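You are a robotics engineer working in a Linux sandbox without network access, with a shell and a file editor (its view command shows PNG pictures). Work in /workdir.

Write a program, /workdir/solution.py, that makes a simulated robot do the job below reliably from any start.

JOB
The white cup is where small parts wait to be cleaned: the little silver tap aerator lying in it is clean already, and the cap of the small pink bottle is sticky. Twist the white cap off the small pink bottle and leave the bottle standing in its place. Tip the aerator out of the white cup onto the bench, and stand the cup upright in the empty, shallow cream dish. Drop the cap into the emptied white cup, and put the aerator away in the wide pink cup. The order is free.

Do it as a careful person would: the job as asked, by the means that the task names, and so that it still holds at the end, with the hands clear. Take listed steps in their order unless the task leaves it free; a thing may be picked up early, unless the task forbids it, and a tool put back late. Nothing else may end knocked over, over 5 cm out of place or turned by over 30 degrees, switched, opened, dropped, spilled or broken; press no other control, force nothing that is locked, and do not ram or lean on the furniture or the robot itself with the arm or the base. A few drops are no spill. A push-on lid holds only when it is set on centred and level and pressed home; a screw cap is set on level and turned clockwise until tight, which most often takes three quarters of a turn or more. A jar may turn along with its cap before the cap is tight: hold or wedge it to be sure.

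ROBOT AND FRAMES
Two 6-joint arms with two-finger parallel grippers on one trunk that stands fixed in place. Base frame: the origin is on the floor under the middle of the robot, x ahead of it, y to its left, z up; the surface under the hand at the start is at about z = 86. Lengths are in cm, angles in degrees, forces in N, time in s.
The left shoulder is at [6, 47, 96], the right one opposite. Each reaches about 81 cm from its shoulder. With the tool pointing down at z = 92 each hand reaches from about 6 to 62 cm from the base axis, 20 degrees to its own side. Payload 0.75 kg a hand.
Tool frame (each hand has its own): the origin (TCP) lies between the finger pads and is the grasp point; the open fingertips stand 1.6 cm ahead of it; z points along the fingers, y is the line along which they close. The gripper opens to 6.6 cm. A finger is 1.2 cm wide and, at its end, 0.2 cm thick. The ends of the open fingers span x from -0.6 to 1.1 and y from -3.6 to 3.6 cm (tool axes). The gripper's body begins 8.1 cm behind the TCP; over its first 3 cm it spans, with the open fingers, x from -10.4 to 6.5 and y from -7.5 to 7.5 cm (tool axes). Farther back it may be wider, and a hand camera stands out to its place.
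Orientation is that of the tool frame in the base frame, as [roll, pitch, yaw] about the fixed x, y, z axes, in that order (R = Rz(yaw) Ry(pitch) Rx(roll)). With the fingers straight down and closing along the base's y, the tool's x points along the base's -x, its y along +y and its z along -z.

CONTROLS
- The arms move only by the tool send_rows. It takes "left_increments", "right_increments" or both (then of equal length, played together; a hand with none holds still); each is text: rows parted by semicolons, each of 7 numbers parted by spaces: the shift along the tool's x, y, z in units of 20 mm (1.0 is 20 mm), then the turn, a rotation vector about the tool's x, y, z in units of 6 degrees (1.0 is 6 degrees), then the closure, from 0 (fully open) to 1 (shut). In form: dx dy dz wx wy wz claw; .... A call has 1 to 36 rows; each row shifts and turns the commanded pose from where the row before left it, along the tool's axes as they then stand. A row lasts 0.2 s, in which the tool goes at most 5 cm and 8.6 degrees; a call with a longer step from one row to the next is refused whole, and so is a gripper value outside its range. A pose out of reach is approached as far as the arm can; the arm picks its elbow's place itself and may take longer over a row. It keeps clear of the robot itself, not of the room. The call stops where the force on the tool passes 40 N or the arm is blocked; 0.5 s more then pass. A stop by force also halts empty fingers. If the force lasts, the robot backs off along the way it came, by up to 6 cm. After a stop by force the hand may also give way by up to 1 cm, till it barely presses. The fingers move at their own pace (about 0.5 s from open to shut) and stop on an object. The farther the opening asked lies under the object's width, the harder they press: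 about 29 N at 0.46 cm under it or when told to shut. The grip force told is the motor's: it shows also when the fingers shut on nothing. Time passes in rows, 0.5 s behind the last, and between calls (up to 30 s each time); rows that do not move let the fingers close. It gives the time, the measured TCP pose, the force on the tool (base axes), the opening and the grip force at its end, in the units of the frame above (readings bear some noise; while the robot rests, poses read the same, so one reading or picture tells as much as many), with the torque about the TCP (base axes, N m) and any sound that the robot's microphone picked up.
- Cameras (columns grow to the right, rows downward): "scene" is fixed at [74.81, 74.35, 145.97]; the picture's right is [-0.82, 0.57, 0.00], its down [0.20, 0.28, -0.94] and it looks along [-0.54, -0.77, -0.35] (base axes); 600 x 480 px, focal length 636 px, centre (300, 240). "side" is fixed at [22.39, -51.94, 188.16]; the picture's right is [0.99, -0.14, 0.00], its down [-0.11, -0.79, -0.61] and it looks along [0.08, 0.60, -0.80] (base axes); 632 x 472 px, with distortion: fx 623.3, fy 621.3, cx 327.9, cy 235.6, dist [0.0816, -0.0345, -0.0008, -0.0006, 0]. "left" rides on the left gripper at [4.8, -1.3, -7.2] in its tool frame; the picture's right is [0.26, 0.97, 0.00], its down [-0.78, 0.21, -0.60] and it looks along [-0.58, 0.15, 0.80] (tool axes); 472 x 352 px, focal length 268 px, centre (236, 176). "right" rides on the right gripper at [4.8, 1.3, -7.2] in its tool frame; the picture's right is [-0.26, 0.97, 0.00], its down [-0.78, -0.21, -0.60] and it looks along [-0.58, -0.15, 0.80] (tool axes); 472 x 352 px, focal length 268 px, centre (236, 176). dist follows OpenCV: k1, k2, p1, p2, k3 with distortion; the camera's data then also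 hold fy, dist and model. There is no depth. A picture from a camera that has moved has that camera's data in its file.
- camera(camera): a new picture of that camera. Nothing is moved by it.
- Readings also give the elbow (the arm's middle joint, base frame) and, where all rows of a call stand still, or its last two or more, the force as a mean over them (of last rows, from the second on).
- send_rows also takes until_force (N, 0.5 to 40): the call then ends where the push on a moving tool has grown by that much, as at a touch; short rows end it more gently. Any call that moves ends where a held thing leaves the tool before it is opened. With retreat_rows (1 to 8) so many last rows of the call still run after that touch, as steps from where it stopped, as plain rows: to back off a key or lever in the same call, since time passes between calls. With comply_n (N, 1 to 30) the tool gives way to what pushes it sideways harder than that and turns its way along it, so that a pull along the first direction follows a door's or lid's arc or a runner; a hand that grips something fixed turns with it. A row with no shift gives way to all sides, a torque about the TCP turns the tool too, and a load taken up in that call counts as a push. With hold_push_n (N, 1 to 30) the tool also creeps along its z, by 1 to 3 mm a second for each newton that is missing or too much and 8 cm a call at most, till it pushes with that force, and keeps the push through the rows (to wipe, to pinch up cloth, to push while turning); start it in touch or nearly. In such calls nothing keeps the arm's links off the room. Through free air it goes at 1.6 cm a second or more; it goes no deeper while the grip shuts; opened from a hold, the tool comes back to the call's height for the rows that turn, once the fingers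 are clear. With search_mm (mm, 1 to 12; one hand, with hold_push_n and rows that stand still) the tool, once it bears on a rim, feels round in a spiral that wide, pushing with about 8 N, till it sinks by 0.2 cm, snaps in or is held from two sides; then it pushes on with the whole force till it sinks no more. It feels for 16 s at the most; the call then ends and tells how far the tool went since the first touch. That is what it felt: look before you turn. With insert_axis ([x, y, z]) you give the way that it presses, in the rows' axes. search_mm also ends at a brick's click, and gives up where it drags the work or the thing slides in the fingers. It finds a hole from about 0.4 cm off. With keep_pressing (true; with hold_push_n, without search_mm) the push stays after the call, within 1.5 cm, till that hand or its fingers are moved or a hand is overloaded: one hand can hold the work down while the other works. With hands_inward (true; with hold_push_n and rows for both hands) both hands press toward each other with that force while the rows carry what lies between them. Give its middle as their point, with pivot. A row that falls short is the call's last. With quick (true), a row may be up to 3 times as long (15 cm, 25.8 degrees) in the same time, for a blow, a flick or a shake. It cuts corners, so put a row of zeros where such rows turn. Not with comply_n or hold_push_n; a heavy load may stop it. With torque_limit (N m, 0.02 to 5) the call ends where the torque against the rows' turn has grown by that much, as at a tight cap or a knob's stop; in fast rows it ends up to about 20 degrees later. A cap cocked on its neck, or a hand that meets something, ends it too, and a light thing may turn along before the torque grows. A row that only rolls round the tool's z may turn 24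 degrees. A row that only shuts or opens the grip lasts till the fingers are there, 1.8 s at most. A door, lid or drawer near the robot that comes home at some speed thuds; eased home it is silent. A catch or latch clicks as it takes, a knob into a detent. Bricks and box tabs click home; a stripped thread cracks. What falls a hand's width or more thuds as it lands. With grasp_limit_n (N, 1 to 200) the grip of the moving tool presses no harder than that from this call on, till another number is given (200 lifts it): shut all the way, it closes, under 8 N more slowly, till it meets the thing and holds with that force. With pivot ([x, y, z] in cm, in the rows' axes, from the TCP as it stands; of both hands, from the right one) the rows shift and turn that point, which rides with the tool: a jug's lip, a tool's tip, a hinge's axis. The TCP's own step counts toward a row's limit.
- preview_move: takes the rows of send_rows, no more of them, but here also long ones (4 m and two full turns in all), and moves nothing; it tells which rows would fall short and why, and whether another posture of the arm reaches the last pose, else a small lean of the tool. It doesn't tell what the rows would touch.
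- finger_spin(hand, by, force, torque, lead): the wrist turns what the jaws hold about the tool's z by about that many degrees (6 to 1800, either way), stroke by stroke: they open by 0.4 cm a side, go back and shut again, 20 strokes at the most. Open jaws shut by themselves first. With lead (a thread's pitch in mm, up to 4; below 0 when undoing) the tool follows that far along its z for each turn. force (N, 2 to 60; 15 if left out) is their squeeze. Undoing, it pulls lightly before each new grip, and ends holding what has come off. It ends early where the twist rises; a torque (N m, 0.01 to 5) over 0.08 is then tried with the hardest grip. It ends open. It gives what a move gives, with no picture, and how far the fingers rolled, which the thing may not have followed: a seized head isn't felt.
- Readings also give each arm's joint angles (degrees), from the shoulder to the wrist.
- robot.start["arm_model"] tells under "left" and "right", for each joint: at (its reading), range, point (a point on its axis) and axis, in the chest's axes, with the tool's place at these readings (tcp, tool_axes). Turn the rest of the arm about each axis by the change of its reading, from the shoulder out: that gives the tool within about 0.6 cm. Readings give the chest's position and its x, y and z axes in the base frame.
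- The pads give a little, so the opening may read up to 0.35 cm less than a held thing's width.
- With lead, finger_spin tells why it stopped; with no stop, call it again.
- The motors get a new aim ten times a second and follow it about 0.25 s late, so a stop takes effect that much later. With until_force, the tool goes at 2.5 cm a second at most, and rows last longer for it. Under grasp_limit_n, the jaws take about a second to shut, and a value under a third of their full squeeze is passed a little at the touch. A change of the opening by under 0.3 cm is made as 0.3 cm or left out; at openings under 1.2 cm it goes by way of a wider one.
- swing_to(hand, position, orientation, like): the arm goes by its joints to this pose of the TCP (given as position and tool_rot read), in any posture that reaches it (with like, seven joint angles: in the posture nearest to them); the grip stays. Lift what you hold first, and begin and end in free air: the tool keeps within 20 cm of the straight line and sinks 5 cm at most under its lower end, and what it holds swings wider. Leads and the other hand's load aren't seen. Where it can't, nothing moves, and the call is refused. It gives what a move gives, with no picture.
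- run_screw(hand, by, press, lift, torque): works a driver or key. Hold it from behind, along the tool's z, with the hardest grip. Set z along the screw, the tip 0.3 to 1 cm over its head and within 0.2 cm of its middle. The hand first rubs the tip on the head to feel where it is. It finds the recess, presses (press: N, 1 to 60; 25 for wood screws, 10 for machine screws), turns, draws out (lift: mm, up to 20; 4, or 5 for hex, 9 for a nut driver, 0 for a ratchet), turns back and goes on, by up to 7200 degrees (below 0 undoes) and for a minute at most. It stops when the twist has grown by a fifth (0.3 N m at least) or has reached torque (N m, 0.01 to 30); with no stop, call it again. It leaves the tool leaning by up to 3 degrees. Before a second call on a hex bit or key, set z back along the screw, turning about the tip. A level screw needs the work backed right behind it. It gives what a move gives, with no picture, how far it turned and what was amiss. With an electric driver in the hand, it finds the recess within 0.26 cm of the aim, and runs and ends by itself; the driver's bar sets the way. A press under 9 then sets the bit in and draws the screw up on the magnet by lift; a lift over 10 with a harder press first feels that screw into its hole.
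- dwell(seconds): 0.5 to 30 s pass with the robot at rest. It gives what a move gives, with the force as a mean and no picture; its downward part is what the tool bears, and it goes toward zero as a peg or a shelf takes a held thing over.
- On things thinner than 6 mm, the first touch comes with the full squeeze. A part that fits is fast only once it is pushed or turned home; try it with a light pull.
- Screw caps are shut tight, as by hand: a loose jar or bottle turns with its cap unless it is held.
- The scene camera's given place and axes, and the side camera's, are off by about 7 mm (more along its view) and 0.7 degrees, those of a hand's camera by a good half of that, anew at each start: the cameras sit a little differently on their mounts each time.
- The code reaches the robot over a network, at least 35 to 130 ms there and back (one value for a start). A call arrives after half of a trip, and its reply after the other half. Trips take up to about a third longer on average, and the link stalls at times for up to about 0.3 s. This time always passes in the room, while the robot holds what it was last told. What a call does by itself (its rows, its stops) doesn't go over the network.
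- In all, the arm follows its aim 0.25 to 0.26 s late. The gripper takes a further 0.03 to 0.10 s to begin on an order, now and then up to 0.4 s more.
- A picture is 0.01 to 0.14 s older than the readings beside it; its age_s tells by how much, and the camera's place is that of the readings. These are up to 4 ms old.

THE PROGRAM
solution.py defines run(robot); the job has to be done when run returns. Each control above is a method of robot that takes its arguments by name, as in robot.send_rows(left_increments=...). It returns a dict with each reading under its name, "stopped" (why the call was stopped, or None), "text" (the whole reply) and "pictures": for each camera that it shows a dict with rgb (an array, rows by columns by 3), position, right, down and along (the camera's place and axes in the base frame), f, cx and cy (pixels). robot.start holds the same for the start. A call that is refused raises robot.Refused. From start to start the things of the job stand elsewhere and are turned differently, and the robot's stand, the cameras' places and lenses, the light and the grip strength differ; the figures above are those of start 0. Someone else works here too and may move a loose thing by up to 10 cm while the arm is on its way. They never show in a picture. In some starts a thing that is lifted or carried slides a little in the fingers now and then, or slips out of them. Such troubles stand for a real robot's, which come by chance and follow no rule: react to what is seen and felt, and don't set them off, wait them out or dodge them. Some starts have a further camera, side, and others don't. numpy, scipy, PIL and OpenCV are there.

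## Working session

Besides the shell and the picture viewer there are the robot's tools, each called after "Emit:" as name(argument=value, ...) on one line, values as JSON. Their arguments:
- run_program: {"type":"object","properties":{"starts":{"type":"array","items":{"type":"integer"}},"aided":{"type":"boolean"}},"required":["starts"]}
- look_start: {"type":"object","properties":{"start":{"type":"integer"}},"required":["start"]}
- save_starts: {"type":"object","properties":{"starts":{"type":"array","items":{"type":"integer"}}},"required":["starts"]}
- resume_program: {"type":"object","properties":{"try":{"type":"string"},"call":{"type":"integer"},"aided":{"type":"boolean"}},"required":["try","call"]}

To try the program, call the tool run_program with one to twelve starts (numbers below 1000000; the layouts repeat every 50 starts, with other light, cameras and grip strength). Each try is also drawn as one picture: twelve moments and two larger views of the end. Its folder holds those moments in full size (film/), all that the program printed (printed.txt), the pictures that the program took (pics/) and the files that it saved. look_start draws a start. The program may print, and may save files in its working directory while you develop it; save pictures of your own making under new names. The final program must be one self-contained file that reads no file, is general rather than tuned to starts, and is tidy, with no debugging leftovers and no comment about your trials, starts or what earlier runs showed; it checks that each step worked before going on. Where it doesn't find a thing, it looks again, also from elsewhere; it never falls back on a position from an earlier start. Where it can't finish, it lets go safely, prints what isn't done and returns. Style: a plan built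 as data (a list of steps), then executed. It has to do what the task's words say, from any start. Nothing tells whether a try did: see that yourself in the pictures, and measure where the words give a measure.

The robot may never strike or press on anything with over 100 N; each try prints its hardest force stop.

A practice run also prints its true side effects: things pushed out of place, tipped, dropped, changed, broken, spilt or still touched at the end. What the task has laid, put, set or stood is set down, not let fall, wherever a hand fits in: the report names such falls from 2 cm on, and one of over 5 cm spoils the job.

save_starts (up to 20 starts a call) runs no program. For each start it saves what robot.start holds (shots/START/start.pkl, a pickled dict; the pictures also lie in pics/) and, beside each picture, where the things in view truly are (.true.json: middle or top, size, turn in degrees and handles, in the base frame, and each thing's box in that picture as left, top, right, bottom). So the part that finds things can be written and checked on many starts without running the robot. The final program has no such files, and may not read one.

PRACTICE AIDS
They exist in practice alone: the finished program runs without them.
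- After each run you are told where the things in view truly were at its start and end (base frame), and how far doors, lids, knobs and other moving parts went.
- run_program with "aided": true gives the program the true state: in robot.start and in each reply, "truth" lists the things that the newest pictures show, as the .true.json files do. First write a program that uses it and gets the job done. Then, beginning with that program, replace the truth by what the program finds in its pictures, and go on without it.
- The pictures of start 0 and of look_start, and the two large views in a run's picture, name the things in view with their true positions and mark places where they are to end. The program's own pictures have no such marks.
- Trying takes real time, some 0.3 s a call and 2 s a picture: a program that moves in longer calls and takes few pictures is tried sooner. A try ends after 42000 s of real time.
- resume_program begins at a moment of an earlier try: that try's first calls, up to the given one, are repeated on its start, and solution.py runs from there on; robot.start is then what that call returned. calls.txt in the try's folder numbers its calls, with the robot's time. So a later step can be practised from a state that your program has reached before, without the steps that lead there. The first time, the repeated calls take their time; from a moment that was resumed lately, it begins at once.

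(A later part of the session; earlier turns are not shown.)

```bash
cd /workdir/dev; cat build.sh; cat src/a_head.py src/b_arm.py
```

```text
#!/bin/bash
# build.sh [experiment.py]: dev build with logging wrapper; build.sh final: the clean program
cd /workdir/dev
cat src/*.py > sol.py
if [ "$1" = final ]; then cp sol.py ../solution.py; else cat sol.py $@ wrap.py > ../solution.py; fi
python3 -m py_compile ../solution.py && rm -rf ../__pycache__
"""Uncap the pink bottle, empty the white cup, and put cap, cup and aerator where they belong.

The robot first photographs the bench with both hands.  The bench's veining ties the pictures
together, which calibrates the arms and shows where things stand and where there is room.  Then
the steps of PLAN are worked through; each looks before it acts and is checked afterwards.

Units are cm, degrees, N and s; places are in the base frame.
"""
import itertools
from collections import namedtuple

import cv2
import numpy as np
from scipy import ndimage, sparse
from scipy.optimize import least_squares
from scipy.spatial import cKDTree
from scipy.spatial.transform import Rotation

BENCH = 86.0
UP = np.array([0.0, 0.0, 1.0])
OPEN = 6.6
FLOOR = 0.4          # the thickness of the cups' and the dish's floors


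class Trouble(Exception):
    """Something did not go as intended; the step may be tried again."""


# ----------------------------------------------------------------------------- geometry

Pose = namedtuple("Pose", "p R")


def rot(vector):
    """Rotation matrices from rotation vectors."""
    vector = np.array(vector, float)
    flat = Rotation.from_rotvec(vector.reshape(-1, 3), degrees=True).as_matrix()
    return flat.reshape(vector.shape + (3,))


def rotvec(matrix):
    flat = Rotation.from_matrix(np.reshape(matrix, (-1, 3, 3))).as_rotvec(degrees=True)
    return flat.reshape(np.shape(matrix)[:-1])


def spin(axis, angle):
    """Rotation matrices about the x, y or z axis (0, 1, 2)."""
    c, s = np.cos(np.radians(angle)), np.sin(np.radians(angle))
    i, j = (axis + 1) % 3, (axis + 2) % 3
    R = np.zeros(np.shape(angle) + (3, 3))
    R[..., axis, axis], R[..., i, i], R[..., j, j], R[..., i, j], R[..., j, i] = 1, c, c, -s, s
    return R


def inverse(R):
    return np.swapaxes(R, -1, -2)


def norm(v):
    return np.linalg.norm(v, axis=-1)


def unit(v):
    return v / (norm(v)[..., None] + 1e-12)


def bearing(v):
    return np.degrees(np.arctan2(v[..., 1], v[..., 0]))


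def wrapped(angle):
    return (angle + 180) % 360 - 180


def facing(heading, dip, roll=0):
    """Tool axes: fingers along a heading and dipping below the level, camera underneath."""
    return spin(2, heading) @ spin(1, 90 + np.asarray(dip)) @ spin(2, roll)


def raised(pose, height):
    return Pose(pose.p + UP * height, pose.R)


def moved(pose, offset):
    """The pose shifted along its own axes."""
    return Pose(pose.p + pose.R @ np.array(offset, float), pose.R)


def holding(point, R, part):
    """The tool pose with the given axes that has a part of the tool at a point."""
    return Pose(point - R @ np.array(part, float), R)


def carried(pose, points):
    """Points given in the pose's axes, in the base frame; poses may be stacked."""
    return pose.p[..., None, :] + points @ inverse(pose.R)


def joined(a, b):
    """The pose b, given in the axes of a, in the base frame."""
    return Pose(a.p + (a.R @ b.p[..., None])[..., 0], a.R @ b.R)


def reverse(pose):
    return Pose(-pose.p @ pose.R, pose.R.T)


def pick(poses, index):
    return Pose(poses.p[index], poses.R[index])


def chained(*parts):
    return Pose(*map(np.concatenate, zip(*parts)))


def line(poses, step=1.0, turn=3.0):
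    """Closely spaced poses along the straight legs between the given ones."""
    places, axes = [poses[0].p[None]], [poses[0].R[None]]
    for a, b in zip(poses, poses[1:]):
        w = rotvec(a.R.T @ b.R)
        count = int(max(norm(b.p - a.p) / step, norm(w) / turn)) + 1
        t = np.linspace(0, 1, count + 1)[1:, None]
        places.append(a.p + t * (b.p - a.p))
        axes.append(a.R @ rot(t * w))
    return Pose(np.concatenate(places), np.concatenate(axes))


def lattice(*axes):
    """Every combination of the given values, one to a row."""
    return np.stack(np.meshgrid(*axes, indexing="ij"), -1).reshape(-1, len(axes)).astype(float)


def sample(image, uv):
    """Bilinear look-up at pixel coordinates of any shape."""
    flat = uv.reshape(-1, 2).astype(np.float32) - 0.5
    padded = np.pad(flat, ((0, -len(flat) % 1024), (0, 0))).reshape(-1, 1024, 2)
    values = cv2.remap(image, padded, None, cv2.INTER_LINEAR, borderMode=cv2.BORDER_REPLICATE)
    return values.reshape((-1,) + image.shape[2:])[:len(flat)].reshape(uv.shape[:-1] + image.shape[2:])


# ----------------------------------------------------------------------------- the arms

JOINTS = [0, 1, 3, 4, 5, 6]                                   # of the seven that are read
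FRICTION = np.array([0.09, 0.50, 0.33, 0.17, 0.20, 0.12])     # degrees that a joint trails by
FRICTION_PER_NM = np.array([0, 0.09, 0, 0, 0, 0])
SAG_PER_NM = np.array([0, 0.16, 0.12, 0.2, 0.2, 0])
STRAIGHT = 10.0                                               # a wrist bent less than this is hard to steer

# Balls (x, y, z, radius) in the tool frame; a finger's y counts from half the gap.
FINGER = np.concatenate([np.linspace([x0, y0, 1.5, 0.1], [x1, y1, -7.0, 0.1], 12)
                         for x0, y0, x1, y1 in [(0, 0.1, -3.0, 0.6), (0.8, 0.1, 2.9, 0.6),
                                                (0, 0.3, -2.6, 3.6), (0.8, 0.3, 2.5, 3.6)]])
HAND = np.concatenate([lattice([-1.5, 0, 1.5], np.linspace(-6.4, 6.4, 9), [-8.5], [1.2]),     # rail
                       lattice([3.5, 5.3], [-1.4, 1.4], [-8], [1.2]),                         # camera
                       lattice([-4.4, -6.4, -8.4], [-1.2, 1.2], [-12.4], [1.2]),              # spare camera
                       lattice([-8.6, -10.2], [-1.2, 1.2], [-11], [1.2]),
                       lattice([0], [0], [-12.5, -15, -17.5, -20], [3.4])])                   # wrist


def hand_balls(gap):
    finger = FINGER + [0, gap / 2, 0, 0]
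    return np.concatenate([finger, finger * [1, -1, 1, 1], HAND])


class Link:
    """The robot, keeping its latest readings."""

    def __init__(self, robot):
        self.robot, self.start, self.reading = robot, robot.start, robot.start

    def __getattr__(self, control):
        def call(**arguments):
            try:
                reply = getattr(self.robot, control)(**arguments)
            except self.robot.Refused as refusal:
                raise Trouble(f"{control} was refused: {refusal}") from None
            if "left_position" in reply:
                self.reading = reply
            return reply
        return call


class Arm:
    """Kinematics and motion of one arm.  Poses are true ones: calibration is applied inside."""

    def __init__(self, robot, name):
        self.robot, self.name = robot, name
        model = robot.start["arm_model"][name]
        chest = np.array(robot.start["chest position"], float)
        point, at = np.array(model["point"])[JOINTS] + chest, np.array(model["at"])[JOINTS]
        upper, fore = point[2] - point[1], point[4] - point[2]
        self.shoulder = point[1]
        self.lengths = norm(np.array([upper, fore, np.array(model["tcp"]) + chest - point[4]]))
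        self.sense = np.sign(model["axis"][0][2])
        self.rise = bearing(np.array([upper, fore])[:, ::2]) + [at[1], at[1] + at[2]]
        self.limits = np.array(model["range"])[JOINTS].T
        self.error = np.zeros(9)          # six joint offsets and the shift of the arm's foot
        self.mount = None                 # the camera's pose in the tool frame
        self.home = self.q
        self.gap = OPEN                   # the opening that is asked for
        self.held = None                  # what the fingers hold
        self.grip = None                  # its pose in the tool frame
        self.restart()

    # --- kinematics

    def chain(self, q):
        """Nominal elbow, wrist and tool pose at joint angles q (may be stacked)."""
        waist = spin(2, self.sense * q[..., 0])
        upper = waist @ spin(1, q[..., 1] - self.rise[0])
        fore = waist @ spin(1, q[..., 1] + q[..., 2] - self.rise[1])
        R = (fore @ spin(0, self.sense * q[..., 3]) @ spin(1, q[..., 4] + 90)
             @ spin(2, self.sense * q[..., 5]))
        elbow = self.shoulder + self.lengths[0] * upper[..., 0]
        wrist = elbow + self.lengths[1] * fore[..., 0]
        return elbow, wrist, Pose(wrist + self.lengths[2] * R[..., 2], R)

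    def forward(self, q, error=None):
        """The true tool pose at the joint readings q."""
        error = self.error if error is None else error
        pose = self.chain(q + error[:6])[2]
        return Pose(pose.p + error[6:], pose.R)

    def solve(self, pose, flipped):
        """Joint readings that give the true poses, with the wrist bent up (flipped) or down."""
        upper, fore, hand = self.lengths
        d = pose.p - self.error[6:] - hand * pose.R[..., 2] - self.shoulder
        far = np.clip(norm(d), 1, upper + fore)
        flat = np.hypot(d[..., 0], d[..., 1])
        e1 = np.arctan2(d[..., 2], flat) + np.arccos(
            np.clip((upper ** 2 + far ** 2 - fore ** 2) / (2 * upper * far), -1, 1))
        e2 = np.degrees(np.arctan2(d[..., 2] - upper * np.sin(e1), flat - upper * np.cos(e1)))
        M = inverse(spin(2, bearing(d)) @ spin(1, -e2)) @ pose.R @ spin(1, -90)
        s = -1 if flipped else 1
        q1 = self.rise[0] - np.degrees(e1)
        q = [self.sense * bearing(d), q1, self.rise[1] - e2 - q1,
             self.sense * np.degrees(np.arctan2(s * M[..., 1, 0], -s * M[..., 2, 0])),
             s * np.degrees(np.arccos(np.clip(M[..., 0, 0], -1, 1))),
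             self.sense * np.degrees(np.arctan2(s * M[..., 0, 1], s * M[..., 0, 2]))]
        return np.stack(q, -1) - self.error[:6]

    def is_flipped(self, q):
        return q[4] + self.error[4] < 0

    def ease(self, q):
        """Degrees by which a posture keeps off limits, a stretched or folded arm and a straight wrist."""
        bend = q[..., 2] + self.rise[0] - self.rise[1]
        inside = np.minimum(q - self.limits[0], self.limits[1] - q).min(-1)
        return np.min([inside - 3, bend - 16, 148 - bend, np.abs(q[..., 4]) - STRAIGHT], 0)

    def follow(self, poses, flipped):
        """The joint path through closely spaced poses, or None if the arm can't take it."""
        path = self.solve(poses, flipped)
        smooth = len(path) < 2 or np.abs(np.diff(path, axis=0)).max() < 14
        return path if smooth and self.ease(path).min() > 0 else None

    def body(self, q, gap):
        """The arm and its load as balls: their true centres in each posture, and their radii."""
        elbow, wrist, tool = self.chain(q + self.error[:6])
        load = carried(self.grip, self.held.surface()) if self.held else np.zeros((0, 3))
        balls = np.concatenate([np.pad(load, ((0, 0), (0, 1))), hand_balls(gap)])
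        t = np.linspace(0.1, 1, 10)[:, None]
        links = [a[..., None, :] * (1 - t) + b[..., None, :] * t
                 for a, b in ((wrist, elbow), (elbow, self.shoulder))]
        centres = np.concatenate([carried(tool, balls[:, :3])] + links, -2) + self.error[6:]
        return centres, np.concatenate([balls[:, 3], np.full(20, 3.4)])

    def weight(self, q):
        """Rough torque of gravity about each joint."""
        elbow, wrist, tool = self.chain(q)
        across = spin(2, self.sense * q[..., 0])[..., 1]
        along = unit(wrist - elbow)
        bend_axis = (tool.R @ spin(2, -self.sense * q[..., 5]))[..., 1]
        weights = [(0.5 * (self.shoulder + elbow), 0.078), (0.6 * elbow + 0.4 * wrist, 0.098),
                   (wrist + 8 * tool.R[..., 2], 0.078)]

        def about(point, axis, first):
            return sum((np.cross(c - point, -w * UP) * axis).sum(-1) for c, w in weights[first:])

        none = np.zeros(q.shape[:-1])
        return np.stack([none, about(self.shoulder, across, 0), about(elbow, across, 1),
                         about(wrist, self.sense * along, 2), about(wrist, bend_axis, 2), none], -1)

    # --- readings

    @property
    def reading(self):
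        return self.robot.reading

    @property
    def q(self):
        return np.array(self.reading[self.name + "_joint angles"], float)[JOINTS]

    @property
    def read_pose(self):
        angles = self.reading[self.name + "_tool_rot"]
        return Pose(np.array(self.reading[self.name + "_position"], float),
                    Rotation.from_euler("xyz", angles, degrees=True).as_matrix())

    @property
    def rounding(self):
        """What the position reading knows beyond the coarser joint readings."""
        return self.read_pose.p - self.chain(self.q)[2].p

    @property
    def pose(self):
        pose = self.forward(self.q)
        return Pose(pose.p + self.rounding, pose.R)

    @property
    def target(self):
        return self.forward(self.aim)

    @property
    def width(self):
        return self.reading[self.name + "_finger_gap"]

    # --- motion

    def restart(self):
        """Take up the command from the readings, as after a stop."""
        self.command = self.read_pose
        self.aim = self.q
        self.way = np.zeros(6)
        self.trim = np.zeros(6)

    def rest(self, seconds=0.5):
        self.robot.dwell(seconds=seconds)

    def row(self, start, end):
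        numbers = [*(start.R.T @ (end.p - start.p) / 2), *(rotvec(start.R.T @ end.R) / 6),
                   1 - self.gap / OPEN]
        return " ".join("%.4f" % n for n in numbers)

    def commands(self, path):
        """Poses to command for a joint path, leading each joint by its friction and sag."""
        ways = []
        for step in np.diff(np.vstack([self.aim, path]), axis=0):
            self.way = np.clip(self.way + step / 0.12, -1, 1)
            ways.append(self.way)
        self.aim = path[-1]
        load = self.weight(path)
        lead = np.array(ways) * (FRICTION + FRICTION_PER_NM * np.abs(load)) - SAG_PER_NM * load
        return self.chain(path + lead + self.trim)[2]

    def play(self, path, speed=12.0, **options):
        """Run through a joint path at the given tool speed; tell why it stopped early, if it did."""
        path = np.vstack([self.aim, path])
        tool = self.chain(path)[2]
        turn = norm(rotvec(inverse(tool.R[:-1]) @ tool.R[1:]))
        effort = np.max([norm(np.diff(tool.p, axis=0)) / (0.2 * speed), turn / min(6, speed),
                         np.abs(np.diff(path, axis=0)).max(1) / 7], 0)
        clock = np.concatenate([[0], np.cumsum(effort + 1e-6)])
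        ticks = np.linspace(0, clock[-1], int(clock[-1]) + 2)[1:]
        poses = self.commands(np.stack([np.interp(ticks, clock, q) for q in path.T], -1))
        poses = line([self.command] + [Pose(*pose) for pose in zip(*poses)], 4.5, 8.2)
        poses = [Pose(*pose) for pose in zip(*poses)]
        rows = [self.row(a, b) for a, b in zip(poses, poses[1:])]
        for part in np.array_split(rows, (len(rows) + 35) // 36):
            self.robot.send_rows(**{self.name + "_increments": "; ".join(part)}, **options)
            if self.reading["stopped"]:
                self.restart()
                return self.reading["stopped"]
        self.command = poses[-1]
        return None

    def swing(self, q):
        """Go to a nearby posture by the joints alone, which also passes a straight wrist."""
        pose = pick(self.commands(q[None]), 0)
        self.robot.swing_to(
            hand=self.name, position=pose.p.tolist(), like=np.insert(q, 2, 0).tolist(),
            orientation=Rotation.from_matrix(pose.R).as_euler("xyz", degrees=True).tolist())
        self.command = pose
        if self.reading["stopped"]:
            self.restart()
        return self.reading["stopped"]

    def run(self, path, speed=12.0):
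        """Run through a joint path to its end."""
        straight = np.flatnonzero(np.abs(path[:, 4]) < STRAIGHT)
        if len(straight):
            before, after = path[:straight[0]], path[straight[-1] + 1:]
            stopped = ((len(before) and self.play(before, speed)) or self.swing(after[0])
                       or self.play(after, speed))
        else:
            stopped = self.play(path, speed)
        if stopped:
            raise Trouble(f"the {self.name} arm was stopped: {stopped}")
        if norm(self.target.p - self.pose.p) > 2.5:
            self.restart()
            raise Trouble(f"the {self.name} arm did not get where it was sent")

    def travel(self, path):
        self.run(path, 10 if self.held else 18)

    def trace(self, poses, speed=4.0):
        """Move through closely spaced poses."""
        self.run(self.solve(poses, self.is_flipped(self.aim)), speed)

    def straight(self, goal, speed=4.0):
        self.trace(line([self.target, goal]), speed)

    def settle(self, within=0.12):
        """Work off what is left between the tool and its aim."""
        goal = self.aim
        for _ in range(5):
            if norm(self.forward(goal).p - self.pose.p) < within:
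                break
            miss = np.clip(goal - self.q, -1, 1)
            self.trim = np.clip(self.trim + 0.8 * miss, -1.5, 1.5)
            self.aim = goal - miss * (np.abs(miss) > 0.15)
            self.run(goal[None])

    def set_gap(self, gap, **options):
        """Open or shut the fingers where the hand is; returns the opening that they came to."""
        self.gap = gap
        row = self.row(self.command, self.command)
        self.robot.send_rows(**{self.name + "_increments": row}, **options)
        if self.reading["stopped"]:
            self.restart()
        return self.width
```

```bash
cd /workdir/dev; cat src/c_view.py src/d_calib.py src/e_things.py
```

```text
# ----------------------------------------------------------------------------- pictures

AREA = ((16.0, 76.0), (-64.0, 56.0))       # the stretch of bench that the robot concerns itself with

# Corners of a finger's outline as its hand's camera sees it: tool x, y beyond half the gap, z.
FINGER_OUTLINE = np.array([[1.36, 1.17, -0.83], [0.90, 0.05, 1.60],
                           [-0.09, 0.01, 1.49], [-1.38, 0.36, -2.11]])


def camera_pose(picture):
    axes = np.stack([picture["right"], picture["down"], picture["along"]], 1)
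    return Pose(np.array(picture["position"], float), rot(rotvec(axes)))


class View:
    """A picture with the pose of the camera that took it."""

    def __init__(self, picture, pose, arm=None):
        self.rgb, self.pose, self.arm = picture["rgb"], pose, arm
        self.focal = float(picture["f"])
        self.centre = np.array([picture["cx"], picture["cy"]], float)
        self.size = np.array(self.rgb.shape[1::-1])
        self.edges = {}
        if picture.get("dist") is not None:
            given = np.array([[self.focal, 0, self.centre[0]],
                              [0, picture.get("fy", self.focal), self.centre[1]], [0, 0, 1]])
            square = given.copy()
            square[1, 1] = self.focal
            self.rgb = cv2.undistort(self.rgb, given, np.array(picture["dist"]), None, square)
        if arm:
            self.q, self.rounding, self.width = arm.q, arm.rounding, arm.width

    def project(self, points):
        """Pixel coordinates of points, and whether they fall inside the picture."""
        c = (points - self.pose.p) @ self.pose.R
        uv = self.centre + self.focal * c[..., :2] / np.maximum(c[..., 2:], 0.3)
        return uv, (c[..., 2] > 0.3) & (uv > 2).all(-1) & (uv < self.size - 2).all(-1)

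    def rays(self, uv):
        """Directions, in the camera's axes, through pixel coordinates."""
        return np.concatenate([(uv - self.centre) / self.focal, np.ones(uv.shape[:-1] + (1,))], -1)


def fit_mount(arm, pictures):
    """The hand camera's true pose in the tool frame, from the outline of the open fingers."""
    tool, camera = arm.read_pose, camera_pose(pictures[-1])
    given = Pose(tool.R.T @ (camera.p - tool.p), tool.R.T @ camera.R)
    view = View(pictures[-1], given)
    light = np.sqrt(np.max([p["rgb"].mean(-1) for p in pictures], 0)).astype(np.float32)
    spots = np.concatenate([np.linspace(0, 0.95, 14), np.linspace(1.2, 1.8, 5), np.linspace(2.05, 2.99, 18)])

    def outline(x):
        view.pose = Pose(given.p + x[:3], rot(x[3:]) @ given.R)
        pixels, normals = [], []
        for side in (1, -1):
            corners = (FINGER_OUTLINE + [0, arm.width / 2, 0]) * [1, side, 1]
            uv, ahead = (view.project(np.stack([np.interp(s, range(4), c) for c in corners.T], -1))[0]
                         for s in (spots, spots + 0.005))
            pixels.append(uv)
            normals.append(side * unit(ahead - uv)[:, ::-1] * [-1, 1])
        return np.concatenate(pixels), np.concatenate(normals)

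    def contrast(x):
        uv, normal = outline(x)
        return np.clip(sample(light, uv + 3 * normal) - sample(light, uv - 3 * normal), -2, 4).sum()

    across = np.arange(-1.1, 1.11, 0.12)
    x = max(lattice(across, across, np.arange(-1, 1.1, 0.33), [0], [0], [0]), key=contrast)
    for reach in (8, 5, 3):
        uv, normal = outline(x)
        steps = np.arange(-reach, reach + 0.01, 0.25)
        profile = sample(light, uv[:, None] + normal[:, None] * steps[:, None])
        slope = ndimage.gaussian_filter1d(profile, 3, axis=1, order=1)
        edge, clear = uv + normal * steps[slope.argmax(1), None], slope.max(1) > 0.2

        def misfit(x):
            return np.concatenate([((outline(x)[0] - edge) * normal).sum(1) * clear, x[:3], 1.5 * x[3:]])

        x = least_squares(misfit, x, loss="soft_l1", f_scale=0.5).x
    return Pose(given.p + x[:3], rot(x[3:]) @ given.R)


# ----------------------------------------------------------------------------- calibration

ARM_SPREAD = np.array([1.2, 0.6, 1.0, 3.0, 1.5, 3.0, 0.6, 0.4, 0.3])    # of Arm.error
PLAY = np.array([0.05, 0.05, 0.05, 0.15, 0.15, 0.15])    # of a hand camera about its arm's model
FIXED_SPREAD = np.array([1.0, 1.0, 1.0, 0.7, 0.7, 0.7])  # of a fixed camera about its given pose

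Marks = namedtuple("Marks", "places rays looks")


def bench_marks(view):
    """Distinct spots of the bench's veining in a view: where they lie and what they look like."""
    xs, ys = (np.arange(low, high, 0.1, dtype=np.float32) for low, high in AREA)
    points = np.stack(np.broadcast_arrays(xs[:, None], ys, np.float32(BENCH)), -1)
    uv, seen = view.project(points)
    seen &= unit(view.pose.p - points)[..., 2] > 0.25
    top = cv2.GaussianBlur(sample(view.rgb, uv).astype(np.float32), (0, 0), 1) + 4
    seen &= top.mean(-1) > 50
    if seen.sum() < 2000:
        return None
    tint = np.log(top[..., ::2] / top[..., 1:2])
    plain = (seen & (norm(tint - np.median(tint[seen], 0)) < 0.25)).astype(np.float32)
    light = np.log(top[..., 1] + top[..., 2])
    mean = cv2.GaussianBlur(light * plain, (0, 0), 5) / (cv2.GaussianBlur(plain, (0, 0), 5) + 1e-6)
    veins = np.clip(128 + 900 * (light - mean) * plain, 0, 255).astype(np.uint8)
    corners = cv2.goodFeaturesToTrack(veins, 600, 0.01, 5, blockSize=7,
                                      mask=cv2.erode(plain.astype(np.uint8), np.ones((9, 9))))
    if corners is None or len(corners) < 15:
        return None
    keys, looks = cv2.SIFT_create().compute(veins, [cv2.KeyPoint(float(u), float(v), 6, 0)
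                                                    for u, v in corners[:, 0]])
    column, row = np.array([key.pt for key in keys]).round().astype(int).T
    return Marks(points[row, column, :2], view.rays(uv[row, column]), looks)


def shared_marks(a, b, slack):
    """Index pairs of the marks that two views share."""
    unlike = (a.looks ** 2).sum(1)[:, None] + (b.looks ** 2).sum(1) - 2 * a.looks @ b.looks.T
    unlike[norm(a.places[:, None] - b.places) > slack] = np.inf
    i, j = np.arange(len(unlike)), unlike.argmin(1)
    mutual = (unlike.argmin(0)[j] == i) & (unlike[i, j] < 300 ** 2)
    i, j = i[mutual], j[mutual]
    if len(i) < 14:
        return None
    agree = cv2.findHomography(a.places[i], b.places[j], cv2.RANSAC, 0.2)[1]
    if agree is None or agree.sum() < 14:
        return None
    keep = np.flatnonzero(agree)
    keep = keep[::1 + len(keep) // 40]
    return i[keep], j[keep]


def difference(a, b):
    return np.concatenate([a.p - b.p, rotvec(a.R @ inverse(b.R))], -1)


def nudged(pose, change):
    return Pose(pose.p + change[..., :3], rot(change[..., 3:]) @ pose.R)


def on_bench(pose, rays):
    """Where rays meet the bench, and how far along them that is."""
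    d = (pose.R @ rays[..., None])[..., 0]
    depth = (BENCH - pose.p[..., 2]) / d[..., 2]
    return pose.p[..., :2] + d[..., :2] * depth[..., None], depth


class Calibration:
    """Finds the cameras' true poses and the arms' errors from the marks that pictures share."""

    def __init__(self, arms):
        self.arms = arms
        self.views, self.links = [], []

    @staticmethod
    def expected(view, error=None):
        """Where a view's camera should be, going by the robot's own account."""
        if not view.arm:
            return view.given
        tool, mount = view.arm.forward(view.q, error), view.arm.mount
        return Pose(tool.p + view.rounding + tool.R @ mount.p, tool.R @ mount.R)

    def add(self, view, partners, slack):
        """Tie a view to earlier ones; tells whether any shared enough marks with it."""
        view.marks = bench_marks(view)
        links = []
        for other in partners if view.marks else []:
            pairs = other.marks and shared_marks(view.marks, other.marks, slack)
            if pairs:
                ends = np.tile([len(self.views), self.views.index(other)], (len(pairs[0]), 1))
                links.append((ends, np.stack([view.marks.rays[pairs[0]], other.marks.rays[pairs[1]]], 1)))
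        self.views.append(view)
        self.links += links
        return bool(links)

    def solve(self, tolerances):
        """Gauss-Newton rounds, each ignoring links that are off by much more than so many pixels."""
        ends, rays = (np.concatenate(part) for part in zip(*self.links))
        count = 6 * len(self.views)
        focal = np.array([view.focal for view in self.views])[ends]
        for tolerance in tolerances:
            poses = Pose(*map(np.array, zip(*(view.pose for view in self.views))))

            def hits(change):
                pose = nudged(poses, change)
                return on_bench(Pose(pose.p[ends], pose.R[ends]), rays)

            spots, depth = hits(np.zeros(6))
            scale = 1 / norm(depth / focal)
            miss = (spots[:, 0] - spots[:, 1]) * scale[:, None]
            weight = 0.7 / np.sqrt(1 + (norm(miss) / tolerance) ** 2)
            slopes = []
            for change in 1e-4 * np.eye(6):
                there, deep = hits(change)
                shrink = (miss[:, None] * (depth * (deep - depth) * (scale[:, None] / focal) ** 2)[..., None])
                slopes.append(((there - spots) * scale[:, None, None] * [[1], [-1]] - shrink) / 1e-4)
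            slopes = np.stack(slopes, -1) * weight[:, None, None, None]
            rows, columns = np.broadcast_arrays(np.arange(2 * len(ends)).reshape(-1, 1, 2, 1),
                                                6 * ends[:, :, None, None] + np.arange(6))
            J = sparse.csr_matrix((slopes.ravel(), (rows.ravel(), columns.ravel())),
                                  (2 * len(ends), count + 9 * len(self.arms)))
            A, b = self.priors()
            step = -np.linalg.solve((J.T @ J).toarray() + A.T @ A,
                                    J.T @ (miss * weight[:, None]).ravel() + A.T @ b)
            for view, change in zip(self.views, step[:count].reshape(-1, 6)):
                view.pose = nudged(view.pose, change)
            for arm, change in zip(self.arms, step[count:].reshape(-1, 9)):
                arm.error = arm.error + change
        good = norm(miss) < 1.5
        self.spots = spots[good, 0]
        self.support = np.bincount(ends[good].ravel(), minlength=len(self.views))

    def priors(self):
        """Linearised ties of each view to its expected pose, and of the arms' errors to zero."""
        count = 6 * len(self.views)
        A = np.eye(count + 9 * len(self.arms))
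        b, spread = [], []
        for k, view in enumerate(self.views):
            expected = self.expected(view)
            b.append(difference(view.pose, expected))
            spread.append(PLAY if view.arm else FIXED_SPREAD)
            if view.arm:
                first = count + 9 * self.arms.index(view.arm)
                for i, change in enumerate(1e-3 * np.eye(9)):
                    A[6 * k:6 * k + 6, first + i] = difference(
                        expected, self.expected(view, view.arm.error + change)) / 1e-3
        spread = np.concatenate(spread + [ARM_SPREAD] * len(self.arms))
        return A / spread[:, None], np.concatenate(b + [arm.error for arm in self.arms]) / spread


# ----------------------------------------------------------------------------- the things

def circle(radius, height, count=48):
    return spin(2, np.arange(count) * 360 / count)[..., 0] * radius + UP * height


def oblong(half_x, half_y, height):
    """A rectangle with rounded corners."""
    around = circle(1, 0, 64)
    power = 9
    return around * [half_x, half_y, 0] / (np.abs(around) ** power).sum(1)[:, None] ** (1 / power) + UP * height


def tangents(loop):
    return unit(np.roll(loop, -1, 0) - np.roll(loop, 1, 0))


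class Kind:
    """A round thing, by its outer radius at some heights.  Its own frame lies in its foot."""

    def __init__(self, name, profile, wall=0.0, small=False):
        self.name, self.wall, self.small = name, wall, small
        self.radii, self.heights = np.array(profile, float).T
        self.radius, self.height = self.radii.max(), self.heights[-1]

    def middle(self, pose):
        return pose.p + pose.R[:, 2] * self.height / 2

    def resting(self, spot, R):
        """Its pose with the given axes, standing or lying on a spot."""
        height = self.height / 2 if abs(R[2, 2]) > 0.7 else self.radii.mean()
        return Pose(spot + height * UP - R[:, 2] * self.height / 2, R)

    def surface(self):
        """Points all over the outside."""
        z = np.linspace(0, self.height, 2 + int(self.height / 2))
        return np.concatenate([circle(r, h, 12) for r, h in zip(np.interp(z, self.heights, self.radii), z)])

    def distance(self, points):
        """How far points, in the thing's own frame, are from it."""
        z = points[..., 2]
        out = norm(points[..., :2]) - np.interp(z, self.heights, self.radii)
        if self.wall:
            out = np.minimum(np.maximum(out, -out - self.wall), np.maximum(out, z - FLOOR))
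        beyond = np.maximum(z - self.height, -z)
        return np.hypot(np.maximum(out, 0), np.maximum(beyond, 0)) + np.minimum(np.maximum(out, beyond), 0)

    def outline(self, eye):
        """Points on the edges that an eye sees, and the edges' directions there."""
        points, directions = [], []
        for end, outward in ((0, -1), (-1, 1)):
            rim = circle(self.radii[end], self.heights[end], 20)
            face_on = outward * (eye[2] - self.heights[end]) > 0
            seen = face_on | (((eye - rim) * rim)[:, :2].sum(1) > 0)
            points.append(rim[seen])
            directions.append(tangents(rim)[seen])
            if face_on and self.wall and (end or self.small):
                points.append(circle(self.radii[end] - self.wall, self.heights[end], 20)[::2])
                directions.append(tangents(rim)[::2])
        if norm(eye[:2]) > 0.3 * norm(eye) + self.radius:
            z = np.linspace(0, self.height, 4 if self.small else 8)[1:-1, None]
            for side in (1, -1):
                out = spin(2, bearing(eye) + side * np.degrees(np.arccos(self.radius / norm(eye[:2]))))[:, 0]
                points.append(out * np.interp(z, self.heights, self.radii) + z * UP)
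                directions.append(np.tile(UP, (len(z), 1)))
        return np.concatenate(points), np.concatenate(directions)


class Dish(Kind):
    HALF = np.array([7.0, 5.0])

    def surface(self):
        return np.concatenate([oblong(*self.HALF, z)[::2] for z in (0, self.height)])

    def distance(self, points):
        """Only its wall counts; its floor is as good as the bench."""
        out = np.abs(points[..., :2]) - self.HALF
        wall = np.maximum(norm(np.maximum(out, 0)), -out.max(-1) - 0.7)
        return np.hypot(wall, np.maximum(points[..., 2] - self.height, 0))

    def outline(self, eye):
        rims = [oblong(*(self.HALF - inset), self.height) for inset in (0, self.wall)]
        return np.concatenate(rims), np.concatenate([tangents(rim) for rim in rims])


WHITE_CUP = Kind("white cup", [(2.6, 0), (3.0, 7.0)], wall=0.28)
PINK_CUP = Kind("pink cup", [(3.35, 0), (4.0, 6.0)], wall=0.28)
BOTTLE = Kind("bottle", [(1.45, 0), (1.45, 6.2), (1.1, 6.9), (1.1, 8.4)])
CAP = Kind("cap", [(1.1, 0), (1.1, 1.5)], small=True)
AERATOR = Kind("aerator", [(1.18, 0), (1.18, 1.4)], wall=0.28, small=True)
DISH = Dish("dish", [(8.2, 0), (8.2, 1.6)], wall=0.28)


# ----------------------------------------------------------------------------- finding things in pictures

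def ramp(value, low, high):
    return np.clip((value - low) / (high - low), 0, 1)


def bench_colour(views):
    """The log colour of the bench as one camera renders it."""
    spots = lattice(np.arange(28, 52, 1.5), np.arange(-45, 45, 1.5), [BENCH])
    colours = np.concatenate([sample(view.rgb, uv)[seen] for view in views
                              for uv, seen in [view.project(spots)]])
    colours = colours[colours.mean(1) > 60]
    return np.log(np.median(colours, 0) + 8) if len(colours) > 30 else None


def shades(view, blur, bench=0):
    """A view's log brightness, and its red and blue tints."""
    logs = np.log(cv2.GaussianBlur(view.rgb.astype(np.float32), (0, 0), blur) + 8) - np.float32(bench)
    red, green, blue = np.moveaxis(logs, -1, 0)
    return green, red - green, blue - green


def develop(view, bench, stances):
    """Work out from a view's colours, set against the bench's, what each pixel may show."""
    light, red, blue = shades(view, 0.7, bench)
    ridge = cv2.morphologyEx(light + red / 3, cv2.MORPH_TOPHAT, np.ones((7, 7)))
    light, red, blue = shades(view, 1.3, bench)
    lit = ramp(light, -1.5, -1.1)
    warm = np.clip(0.8 * red - 0.6 * blue, 0, 0.1)            # shadows and veins lean this way
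    cues = {"ridge": ramp(ridge, 0.02, 0.25),
            "pink": ramp(red, 0.1, 0.2) * ramp(blue, 0, 0.06) * ramp(red - blue, -0.08, 0) * lit,
            "white": ramp(blue - red, 0.03, 0.09) * ramp(np.hypot(red + 0.06, blue - 0.06), 0.12, 0.07) * lit,
            "cream": ramp(-red, 0.015, 0.035) * ramp(np.hypot(red + 0.04, blue), 0.05, 0.025) * lit,
            "steel": ramp(2 * np.clip(blue - red, -0.05, 0.15) - light, -0.7, 1.8),
            "foreign": np.maximum(ramp(np.hypot(red - 0.8 * warm, blue + 0.6 * warm), 0.03, 0.05), 1 - lit)}
    cues["foreign"] = cv2.dilate(cues["foreign"], np.ones((5, 5)))
    view.cues = {name: (255 * cue).astype(np.uint8) for name, cue in cues.items()}
    view.free = uncovered(view, stances)
    return view


def uncovered(view, stances):
    """The pixels of a view that the robot and its loads don't hide.  A stance is (arm, posture, gap)."""
    free = cv2.erode(255 * view.rgb.any(-1).astype(np.uint8), np.ones((7, 7)))
    for arm, q, gap in stances:
        if arm.held:
            load = carried(joined(arm.forward(q), arm.grip), arm.held.surface())
            if ((load - view.pose.p) @ view.pose.R[:, 2]).min() > 1:
                cv2.fillConvexPoly(free, cv2.convexHull(view.project(load)[0].astype(np.int32)), 0)
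        if arm is view.arm:
            for side in (1, -1):
                corners = (FINGER_OUTLINE + [0, gap / 2, 0]) * [1, side, 1]
                c, a, b, d = view.project(carried(joined(view.pose, reverse(arm.mount)), corners))[0]
                shape = np.array([a + 700 * unit(c - a), a, b, b + 700 * unit(d - b)]).astype(np.int32)
                cv2.fillPoly(free, [shape], 0)
                cv2.polylines(free, [shape], True, 0, 7)
        else:
            centres, radii = arm.body(q, gap)
            depth = (centres - view.pose.p) @ view.pose.R[:, 2]
            for uv, radius, far in zip(view.project(centres)[0], radii, depth):
                if far > 4:
                    cv2.circle(free, tuple(map(int, uv)), int((radius + 0.5) * view.focal / far), 0, -1)
    return free


def look_up(view, cue, points):
    """A cue's strength at points, and whether the view has a free sight of them."""
    uv, seen = view.project(points)
    seen &= sample(view.free, uv) > 250
    return sample(view.cues[cue], uv) / 255 * seen, seen


def rings(height, *signs):
    return [(cue, circle(radius, height), weight) for cue, radius, weight in signs]


# What gives a thing away: a cue that is there ("no": isn't), the level points where, and a weight.
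SIGNS = {
    WHITE_CUP: rings(7.0, ("ridge", 2.88, 0.9), ("no ridge", 2.3, 0.3), ("no ridge", 3.5, 0.3), ("white", 2.5, 0.4)),
    PINK_CUP: rings(6.0, ("ridge", 3.88, 0.5), ("no ridge", 3.3, 0.25), ("no ridge", 4.5, 0.25),
                    ("pink", 3.5, 0.5), ("pink", 2.0, 0.3), ("no pink", 4.8, 0.3)),
    BOTTLE: (rings(6.2, ("pink", 1.1, 0.9), ("no pink", 2.3, 0.8))
             + rings(4.5, ("pink", 1.0, 0.4), ("no pink", 2.6, 0.4))
             + rings(8.4, ("white", 0.6, 0.3), ("no pink", 0.9, 0.3))),
    DISH: [("ridge", oblong(6.86, 4.86, 1.6), 0.7), ("no ridge", oblong(7.6, 5.6, 1.6), 0.4),
           ("cream", oblong(5.8, 3.8, 1.6), 0.5), ("cream", oblong(3.0, 1.5, 1.6), 0.2),
           ("no cream", oblong(8.5, 6.5, 1.6), 0.3)],
    AERATOR: rings(1.2, ("steel", 0.4, 0.4), ("steel", 0.9, 0.6), ("no steel", 2.1, 1.0)),
    CAP: rings(1.2, ("white", 0.3, 0.4), ("white", 0.7, 0.6), ("no white", 2.0, 1.0)),
}


def candidates(views, kind, area, allowed, count, step=0.2):
    """The spots within an area where the views show a thing's signs best: (spot, turn, strength)."""
    signs = SIGNS[kind]
    border = int(max(norm(points[:, :2]).max() for _, points, _ in signs) / step) + 2
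    xs, ys = (np.arange(low - border * step, high + border * step, step) for low, high in area)
    ground = lattice(xs, ys, [BENCH]).reshape(len(xs), len(ys), 3)
    layers = {}
    for cue, z in {(cue.removeprefix("no "), points[0, 2]) for cue, points, _ in signs}:
        total, seen = np.zeros((2,) + ground.shape[:2], np.float32)
        for view in views:
            strength, free = look_up(view, cue, ground + z * UP)
            steep = ramp(unit(view.pose.p - ground)[..., 2], 0.2, 0.45)
            total += strength * steep
            seen += free * steep
        layers[cue, z] = total / np.maximum(seen, 1)
        layers["no " + cue, z] = (seen - total) / np.maximum(seen, 1) - 1
    full = sum(weight for cue, _, weight in signs if not cue.startswith("no "))
    turns = range(0, 180, 4) if kind is DISH else [0]
    scores = np.zeros((len(turns),) + ground.shape[:2], np.float32)
    for (k, turn), (cue, points, weight) in itertools.product(enumerate(turns), signs):
        kernel = np.zeros((2 * border + 1,) * 2, np.float32)
        cells = np.round(points @ spin(2, turn).T / step).astype(int) + border
        np.add.at(kernel, (cells[:, 0], cells[:, 1]), weight / full / len(points))
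        scores[k] += cv2.filter2D(layers[cue, points[0, 2]], -1, kernel)
    scores, ground = scores[:, border:-border, border:-border], ground[border:-border, border:-border]
    best = np.where(allowed(ground), scores.max(0), -np.inf)
    peaks = sorted(map(tuple, np.argwhere((best == ndimage.maximum_filter(best, 13)) & (best > 0.03))),
                   key=lambda cell: -best[cell])
    return [(ground[cell], turns[scores[(slice(None), *cell)].argmax()], best[cell]) for cell in peaks[:count]]


def edges(view, point):
    """A view's edges at the scale of what is near a point: direction as a doubled angle, and where it sees."""
    blur = round(max(0.8, 0.1 * view.focal / norm(point - view.pose.p)), 1)
    if blur not in view.edges:
        slopes = [weight * (cv2.Sobel(shade, -1, 1, 0) + 1j * cv2.Sobel(shade, -1, 0, 1)) * 0.31 * np.hypot(blur, 0.8)
                  for shade, weight in zip(shades(view, blur), (1, 2, 2))]
        strength = np.sqrt(sum(np.abs(slope) ** 2 for slope in slopes)) + 1e-6
        turn = sum(slope ** 2 for slope in slopes) / strength / (strength + 0.12)
        view.edges[blur] = (np.dstack([turn.real, turn.imag, np.ones_like(strength)])
                            * (view.free[..., None] / 255)).astype(np.float32)
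    return view.edges[blur]


def fit(views, kind, poses, reach):
    """Of some poses, shifted level within reach, the one whose outline the views show best, and how well."""
    def best_shift(pose, step, reach):
        span = np.arange(-reach, reach + 0.01, step)
        shifts = lattice(span, span, [0])
        total, count = np.zeros((2, len(shifts)))
        for view in views:
            points, directions = kind.outline((view.pose.p - pose.p) @ pose.R)
            here, ahead = (view.project(carried(pose, points + way * directions))[0] for way in (0, 0.05))
            turn = -(unit(ahead - here) @ [1, 1j]) ** 2
            uv, inside = view.project(carried(pose, points) + shifts[:, None])
            found = sample(edges(view, poses[0].p), uv) * inside[..., None] / len(points)
            total += found[..., 0] @ turn.real + found[..., 1] @ turn.imag
            count += found[..., 2].sum(1)
        scores = total / (count + 0.25)
        return Pose(pose.p + shifts[scores.argmax()], pose.R), scores.max()

    pose, _ = max((best_shift(pose, 0.15, reach) for pose in poses), key=lambda found: found[1])
    return best_shift(pose, 0.04, 0.12)


def around(point, reach):
    return [(c - reach, c + reach) for c in point[:2]]
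```

```bash
cd /workdir/dev; cat src/f_bench.py src/g_eyes.py src/h_scout.py
```

```text
# ----------------------------------------------------------------------------- room on the bench

CELL = 0.6
Move = namedtuple("Move", "score poses path room")


def clutter_heights(views, edge, things):
    """How high the other things on the bench stand: space is filled where no view sees bench."""
    def filled(points):
        total, count = np.sum([look_up(view, "foreign", points) for view in views], 0)
        return total > 0.8 * count

    xs, ys = (np.arange(low, high, CELL) for low, high in AREA)
    plane = lattice(xs, ys, [BENCH]).reshape(len(xs), len(ys), 3)
    foot = filled(plane + 0.5 * UP) & (plane[..., 0] > edge + 1)
    for kind, pose in things.items():
        foot &= np.min([kind.distance((plane + z * UP - pose.p) @ pose.R) for z in (0.3, kind.height)], 0) > 1.5
    foot = ndimage.binary_opening(foot, np.ones((2, 2)))
    columns = ndimage.binary_dilation(foot)
    heights = np.arange(1, 45) * CELL
    solid = np.zeros(foot.shape + heights.shape, bool)
    solid[columns] = filled(plane[columns][:, None] + heights[:, None] * UP)
    solid[foot, :2] = True
    for k in range(2, len(heights)):
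        solid[..., k] &= ndimage.binary_dilation(solid[..., k - 2:k].any(-1), np.ones((3, 3)))
    return (solid * heights).max(-1)


class Bench:
    """Where things are, and which moves of the arms keep clear of them and of each other."""

    def __init__(self, arms, heights, edge, things):
        self.arms, self.edge, self.things = arms, edge, things
        empty = np.arange(70) * CELL > heights[..., None] - 0.01
        self.field = (ndimage.distance_transform_edt(empty) - 0.5).astype(np.float32) * CELL

    def to_clutter(self, points):
        cells = (points - [AREA[0][0], AREA[1][0], BENCH]) / CELL
        return ndimage.map_coordinates(self.field, np.moveaxis(cells, -1, 0), order=1, mode="nearest")

    def to_thing(self, kind, points):
        pose = self.things[kind]
        return kind.distance((points - pose.p) @ pose.R)

    def free_around(self, spots, skip=()):
        """How far the bench is bare around spots on it."""
        low = spots * [1, 1, 0] + (BENCH + 0.6) * UP
        return np.min([self.to_clutter(low), low[..., 0] - self.edge]
                      + [np.maximum(self.to_thing(kind, low), 0) for kind in self.things if kind not in skip], 0)

    def room(self, arm, path, gap=None, near=(), partner=None):
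        """An arm's clearance in each posture.  Fingers and load may come to the bench and to what is near."""
        centres, radii = arm.body(path, arm.width if gap is None else gap)
        tips = np.arange(len(radii)) < len(radii) - len(HAND) - 20
        room = np.minimum(self.to_clutter(centres), centres[..., 2] - BENCH + 0.3 + 1.2 * tips)
        for kind in self.things:
            room = np.minimum(room, self.to_thing(kind, centres) + 9 * tips * (kind in near))
        return (np.minimum(room, self.to_partner(arm, centres, partner)) - radii).min(-1)

    def to_partner(self, arm, points, path=None):
        """How far points are from the other arm, as it stands or anywhere along a path of its."""
        other = self.other(arm)
        centres, radii = other.body(other.q if path is None else path, other.width)
        return np.min([cKDTree(centres[..., radii == radius, :].reshape(-1, 3))
                       .query(points, distance_upper_bound=12)[0] - radius for radius in np.unique(radii)], 0)

    def other(self, arm):
        return self.arms[arm is self.arms[0]]

    def rank(self, arm, options, least=0.6, plenty=2.5, **how):
        """The moves that an arm can make, best first.  An option is (poses, flipped, cost)."""
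        moves = []
        for poses, flipped, cost in options:
            path = arm.follow(poses, flipped)
            if path is not None:
                room = self.room(arm, path, **how)
                if room.min() >= least:
                    score = (min(room.min(), plenty) + 0.3 * np.minimum(room, plenty).mean()
                             + 0.04 * min(arm.ease(path).min(), 20) - cost)
                    moves.append(Move(score, poses, path, room.min()))
        return sorted(moves, key=lambda move: -move.score)

    def route(self, arm, goal, partner=None):
        """A joint path to a posture that keeps clear all the way, or None.  A held cup stays mouth up."""
        start, cup = arm.aim, arm.held is WHITE_CUP

        def leg(a, b, level):
            if level:
                return arm.follow(line([arm.forward(a), arm.forward(b)], 1.5, 4), arm.is_flipped(a))
            return np.linspace(a, b, 2 + int(np.abs(b - a).max() / 2.5))

        def above(q, height, pull):
            pose = arm.forward(q)
            rise = max(BENCH + height - pose.p[2], 0)
            back = unit((arm.shoulder - pose.p) * [1, 1, 0])
            up = arm.solve(Pose(pose.p + rise * (UP + pull * back), pose.R), arm.is_flipped(q))
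            return up if arm.ease(up) > 0 else None

        ends = self.room(arm, np.array([start, goal]), partner=partner)
        manners = [(True, []), (False, [])] if cup else [(False, []), (False, [arm.home])]
        best, shortfall = None, 0.5
        for (level, via), height, pull in itertools.product(manners, (0, 7, 10, 14, 19, 24, 30), (0, 0.6, -0.5)):
            stops = [start, above(start, height, pull), *via, above(goal, height, pull), goal]
            if (pull and not height) or any(stop is None for stop in stops):
                continue
            legs = [leg(a, b, level) for a, b in zip(stops, stops[1:])]
            if any(part is None for part in legs):
                continue
            path = np.concatenate(legs)
            poses = arm.forward(path)
            uprightness = (poses.R @ arm.grip.R)[:, 2, 2] if cup else np.ones(1)
            if np.abs(path[-1] - goal).max() > 1 or uprightness.min() < min(0.5, uprightness[0] - 0.1):
                continue
            along = np.concatenate([[0], np.cumsum(norm(np.diff(poses.p, axis=0)))])
            wanted = np.minimum(np.minimum(ends[0] + 0.2 * along, ends[1] + 0.2 * (along[-1] - along)) - 0.2,
                                1.6 if arm.held else 2.5)
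            lack = (wanted - self.room(arm, path, partner=partner)).max()
            if lack <= 0:
                return path
            if lack < shortfall:
                best, shortfall = path, lack
        return best

    def plan(self, arm, options, what, partner=None, **how):
        """The best move that an arm has a clear way to, and that way."""
        for move in self.rank(arm, options, partner=partner, **how)[:15]:
            way = self.route(arm, move.path[0], partner=partner)
            if way is not None:
                return move, way
        raise Trouble(f"the {arm.name} hand has no room to {what}")

    def park(self, *arms):
        """Send hands to where they began, in whichever order there is a way."""
        for arm in arms + arms:
            if np.abs(arm.aim - arm.home).max() > 1:
                way = self.route(arm, arm.home)
                if way is not None:
                    arm.travel(way)
        if any(np.abs(arm.aim - arm.home).max() > 1 for arm in arms):
            raise Trouble("a hand has no clear way back")


# ----------------------------------------------------------------------------- looking

# Where each hand goes to photograph the bench: x, y to its own side, z, heading inward, dip, roll.
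SURVEY = [(22, 27, 114, 5, 88, 0), (30, 9, 115, 65, 88, 0), (24, 36, 113, 85, 65, 0), (44, 36, 117, 85, 80, 0),
          (52, 20, 116, 30, 35, -150), (36, 20, 124, 40, 60, -165), (52, 35, 118, 10, 68, 110),
          (47, 12, 121, 40, 55, 165)]


def survey_postures(arm):
    side = np.sign(arm.shoulder[1])
    return [arm.solve(Pose(np.array([x, side * y, z]), facing(-side * heading, dip, -side * roll)), False)
            for x, y, z, heading, dip, roll in SURVEY]


class Eyes:
    """The cameras.  Setting them up surveys the bench and calibrates the arms."""

    def __init__(self, robot, arms):
        self.robot, self.arms = robot, arms
        self.fixed = {}                  # the poses of the fixed cameras that could be tied in
        self.colours = {}                # how each camera renders the bench
        self.lenses = {}                 # an earlier view of each camera
        shots = []
        for arm in arms:
            for k, q in enumerate(survey_postures(arm)):
                if k == 0:
                    arm.swing(q)
                else:
                    arm.run(np.linspace(arm.aim, q, 20), 20)
                arm.rest()
                picture = self.picture(arm.name)
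                shots.append((arm.name, picture, View(picture, None, arm), self.stances()))
            arm.mount = fit_mount(arm, [picture for name, picture, _, _ in shots if name == arm.name])
            arm.run(np.linspace(arm.aim, arm.home, 20), 20)
        arms[-1].rest()
        for name in sorted({"scene", "side"} & set(robot.start["pictures"])):
            picture = self.picture(name)
            shots.append((name, picture, View(picture, camera_pose(picture)), self.stances()))
        calibration = Calibration(arms)
        for _, _, view, _ in shots:
            view.given = view.pose
            view.pose = calibration.expected(view)
            calibration.add(view, list(calibration.views), 6)
        calibration.solve([20, 10, 5, 3, 2, 1, 1, 1])
        self.edge = np.percentile(calibration.spots[:, 0], 1)
        self.survey = []
        for (name, _, view, stances), support in zip(shots, calibration.support):
            if name not in self.colours:
                self.colours[name] = bench_colour([shot[2] for shot in shots if shot[0] == name])
            if view.arm or (support > 60 and self.colours[name] is not None):
                self.survey.append(develop(view, self.colours[name], stances))
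                self.lenses[name] = view
                if not view.arm:
                    self.fixed[name] = view.pose

    def picture(self, name):
        return self.robot.camera(camera=name)["pictures"][name]

    def stances(self):
        return [(arm, arm.q, arm.width) for arm in self.arms]

    def shoot(self, name):
        arm = next((arm for arm in self.arms if arm.name == name), None)
        view = View(self.picture(name), self.fixed.get(name), arm)
        if arm:
            view.pose = Calibration.expected(view)
        return develop(view, self.colours[name], self.stances())

HEADINGS = range(-180, 180, 10)
VANTAGES = [(50, 0), (62, 0), (75, 0), (88, 0), (100, 0), (25, 160), (25, -160), (45, 160), (45, -160)]   # dip, roll


class Scout:
    """Finds things, and keeps the bench's record of them up to date."""

    def __init__(self, robot, arms):
        self.arms = arms
        self.eyes = Eyes(robot, arms)
        things = {kind: self.locate(kind, self.eyes.survey, AREA)[0] for kind in (WHITE_CUP, PINK_CUP, BOTTLE, DISH)}
        heights = clutter_heights(self.eyes.survey, self.eyes.edge, things)
        self.bench = Bench(arms, heights, self.eyes.edge, things)

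    def locate(self, kind, views, area, floor=BENCH):
        spot, turn, score = candidates(views, kind, area, lambda g: True, 1)[0]
        return Pose(spot, spin(2, turn)), score

    def watch(self, arm, point, radius, coming=None, besides=()):
        """Put a hand where its camera sees what is around a point.

        It keeps clear of the other arm's coming postures, the first of which is the one to see past."""
        sight = unit(arm.mount.R @ np.array([0, -0.4, 1]))
        targets = point + circle(radius, 0.5, 8)

        def options():
            for heading, (dip, roll), far in itertools.product(HEADINGS, VANTAGES, (26, 34, 42, 50, 58)):
                pose = holding(point, facing(heading, dip, roll), arm.mount.p + far * sight)
                back = -pose.R @ sight
                if arm.ease(arm.solve(pose, False)) > 0 and all(back @ unit(eye - point) < 0.85 for eye in besides):
                    rays = np.linspace(targets, point + far * back, 30)[1:]
                    clear = np.minimum(self.bench.to_clutter(rays),
                                       self.bench.to_partner(arm, rays, None if coming is None else coming[0]))
                    seen = (clear.min(0) > 0.5).mean()
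                    if seen > 0.3:
                        yield pick(pose, None), False, far / 20 + 2 * (1 - back[2]) - 4 * seen

        for move in self.bench.rank(arm, options(), least=3, plenty=5, partner=coming)[:15]:
            way = self.bench.route(arm, move.path[0])
            if way is not None:
                arm.travel(way)
                return True
        return False

    def shots(self, point):
        """New pictures from the cameras that have a point in view."""
        self.arms[0].rest()
        views = []
        for name, lens in self.eyes.lenses.items():
            pose = joined(lens.arm.pose, lens.arm.mount) if lens.arm else lens.pose
            there = joined(lens.pose, joined(reverse(pose), Pose(point, pose.R))).p
            if lens.project(there)[1] and unit(pose.p - point)[2] > 0.25:
                views.append(self.eyes.shoot(name))
        return views

    def find(self, kind):
        last = self.bench.things[kind]
        views = self.shots(last.p + kind.height * UP)
        pose, score = self.locate(kind, views, around(last.p, 12), last.p[2])
        self.bench.things[kind] = pose
        return pose
```

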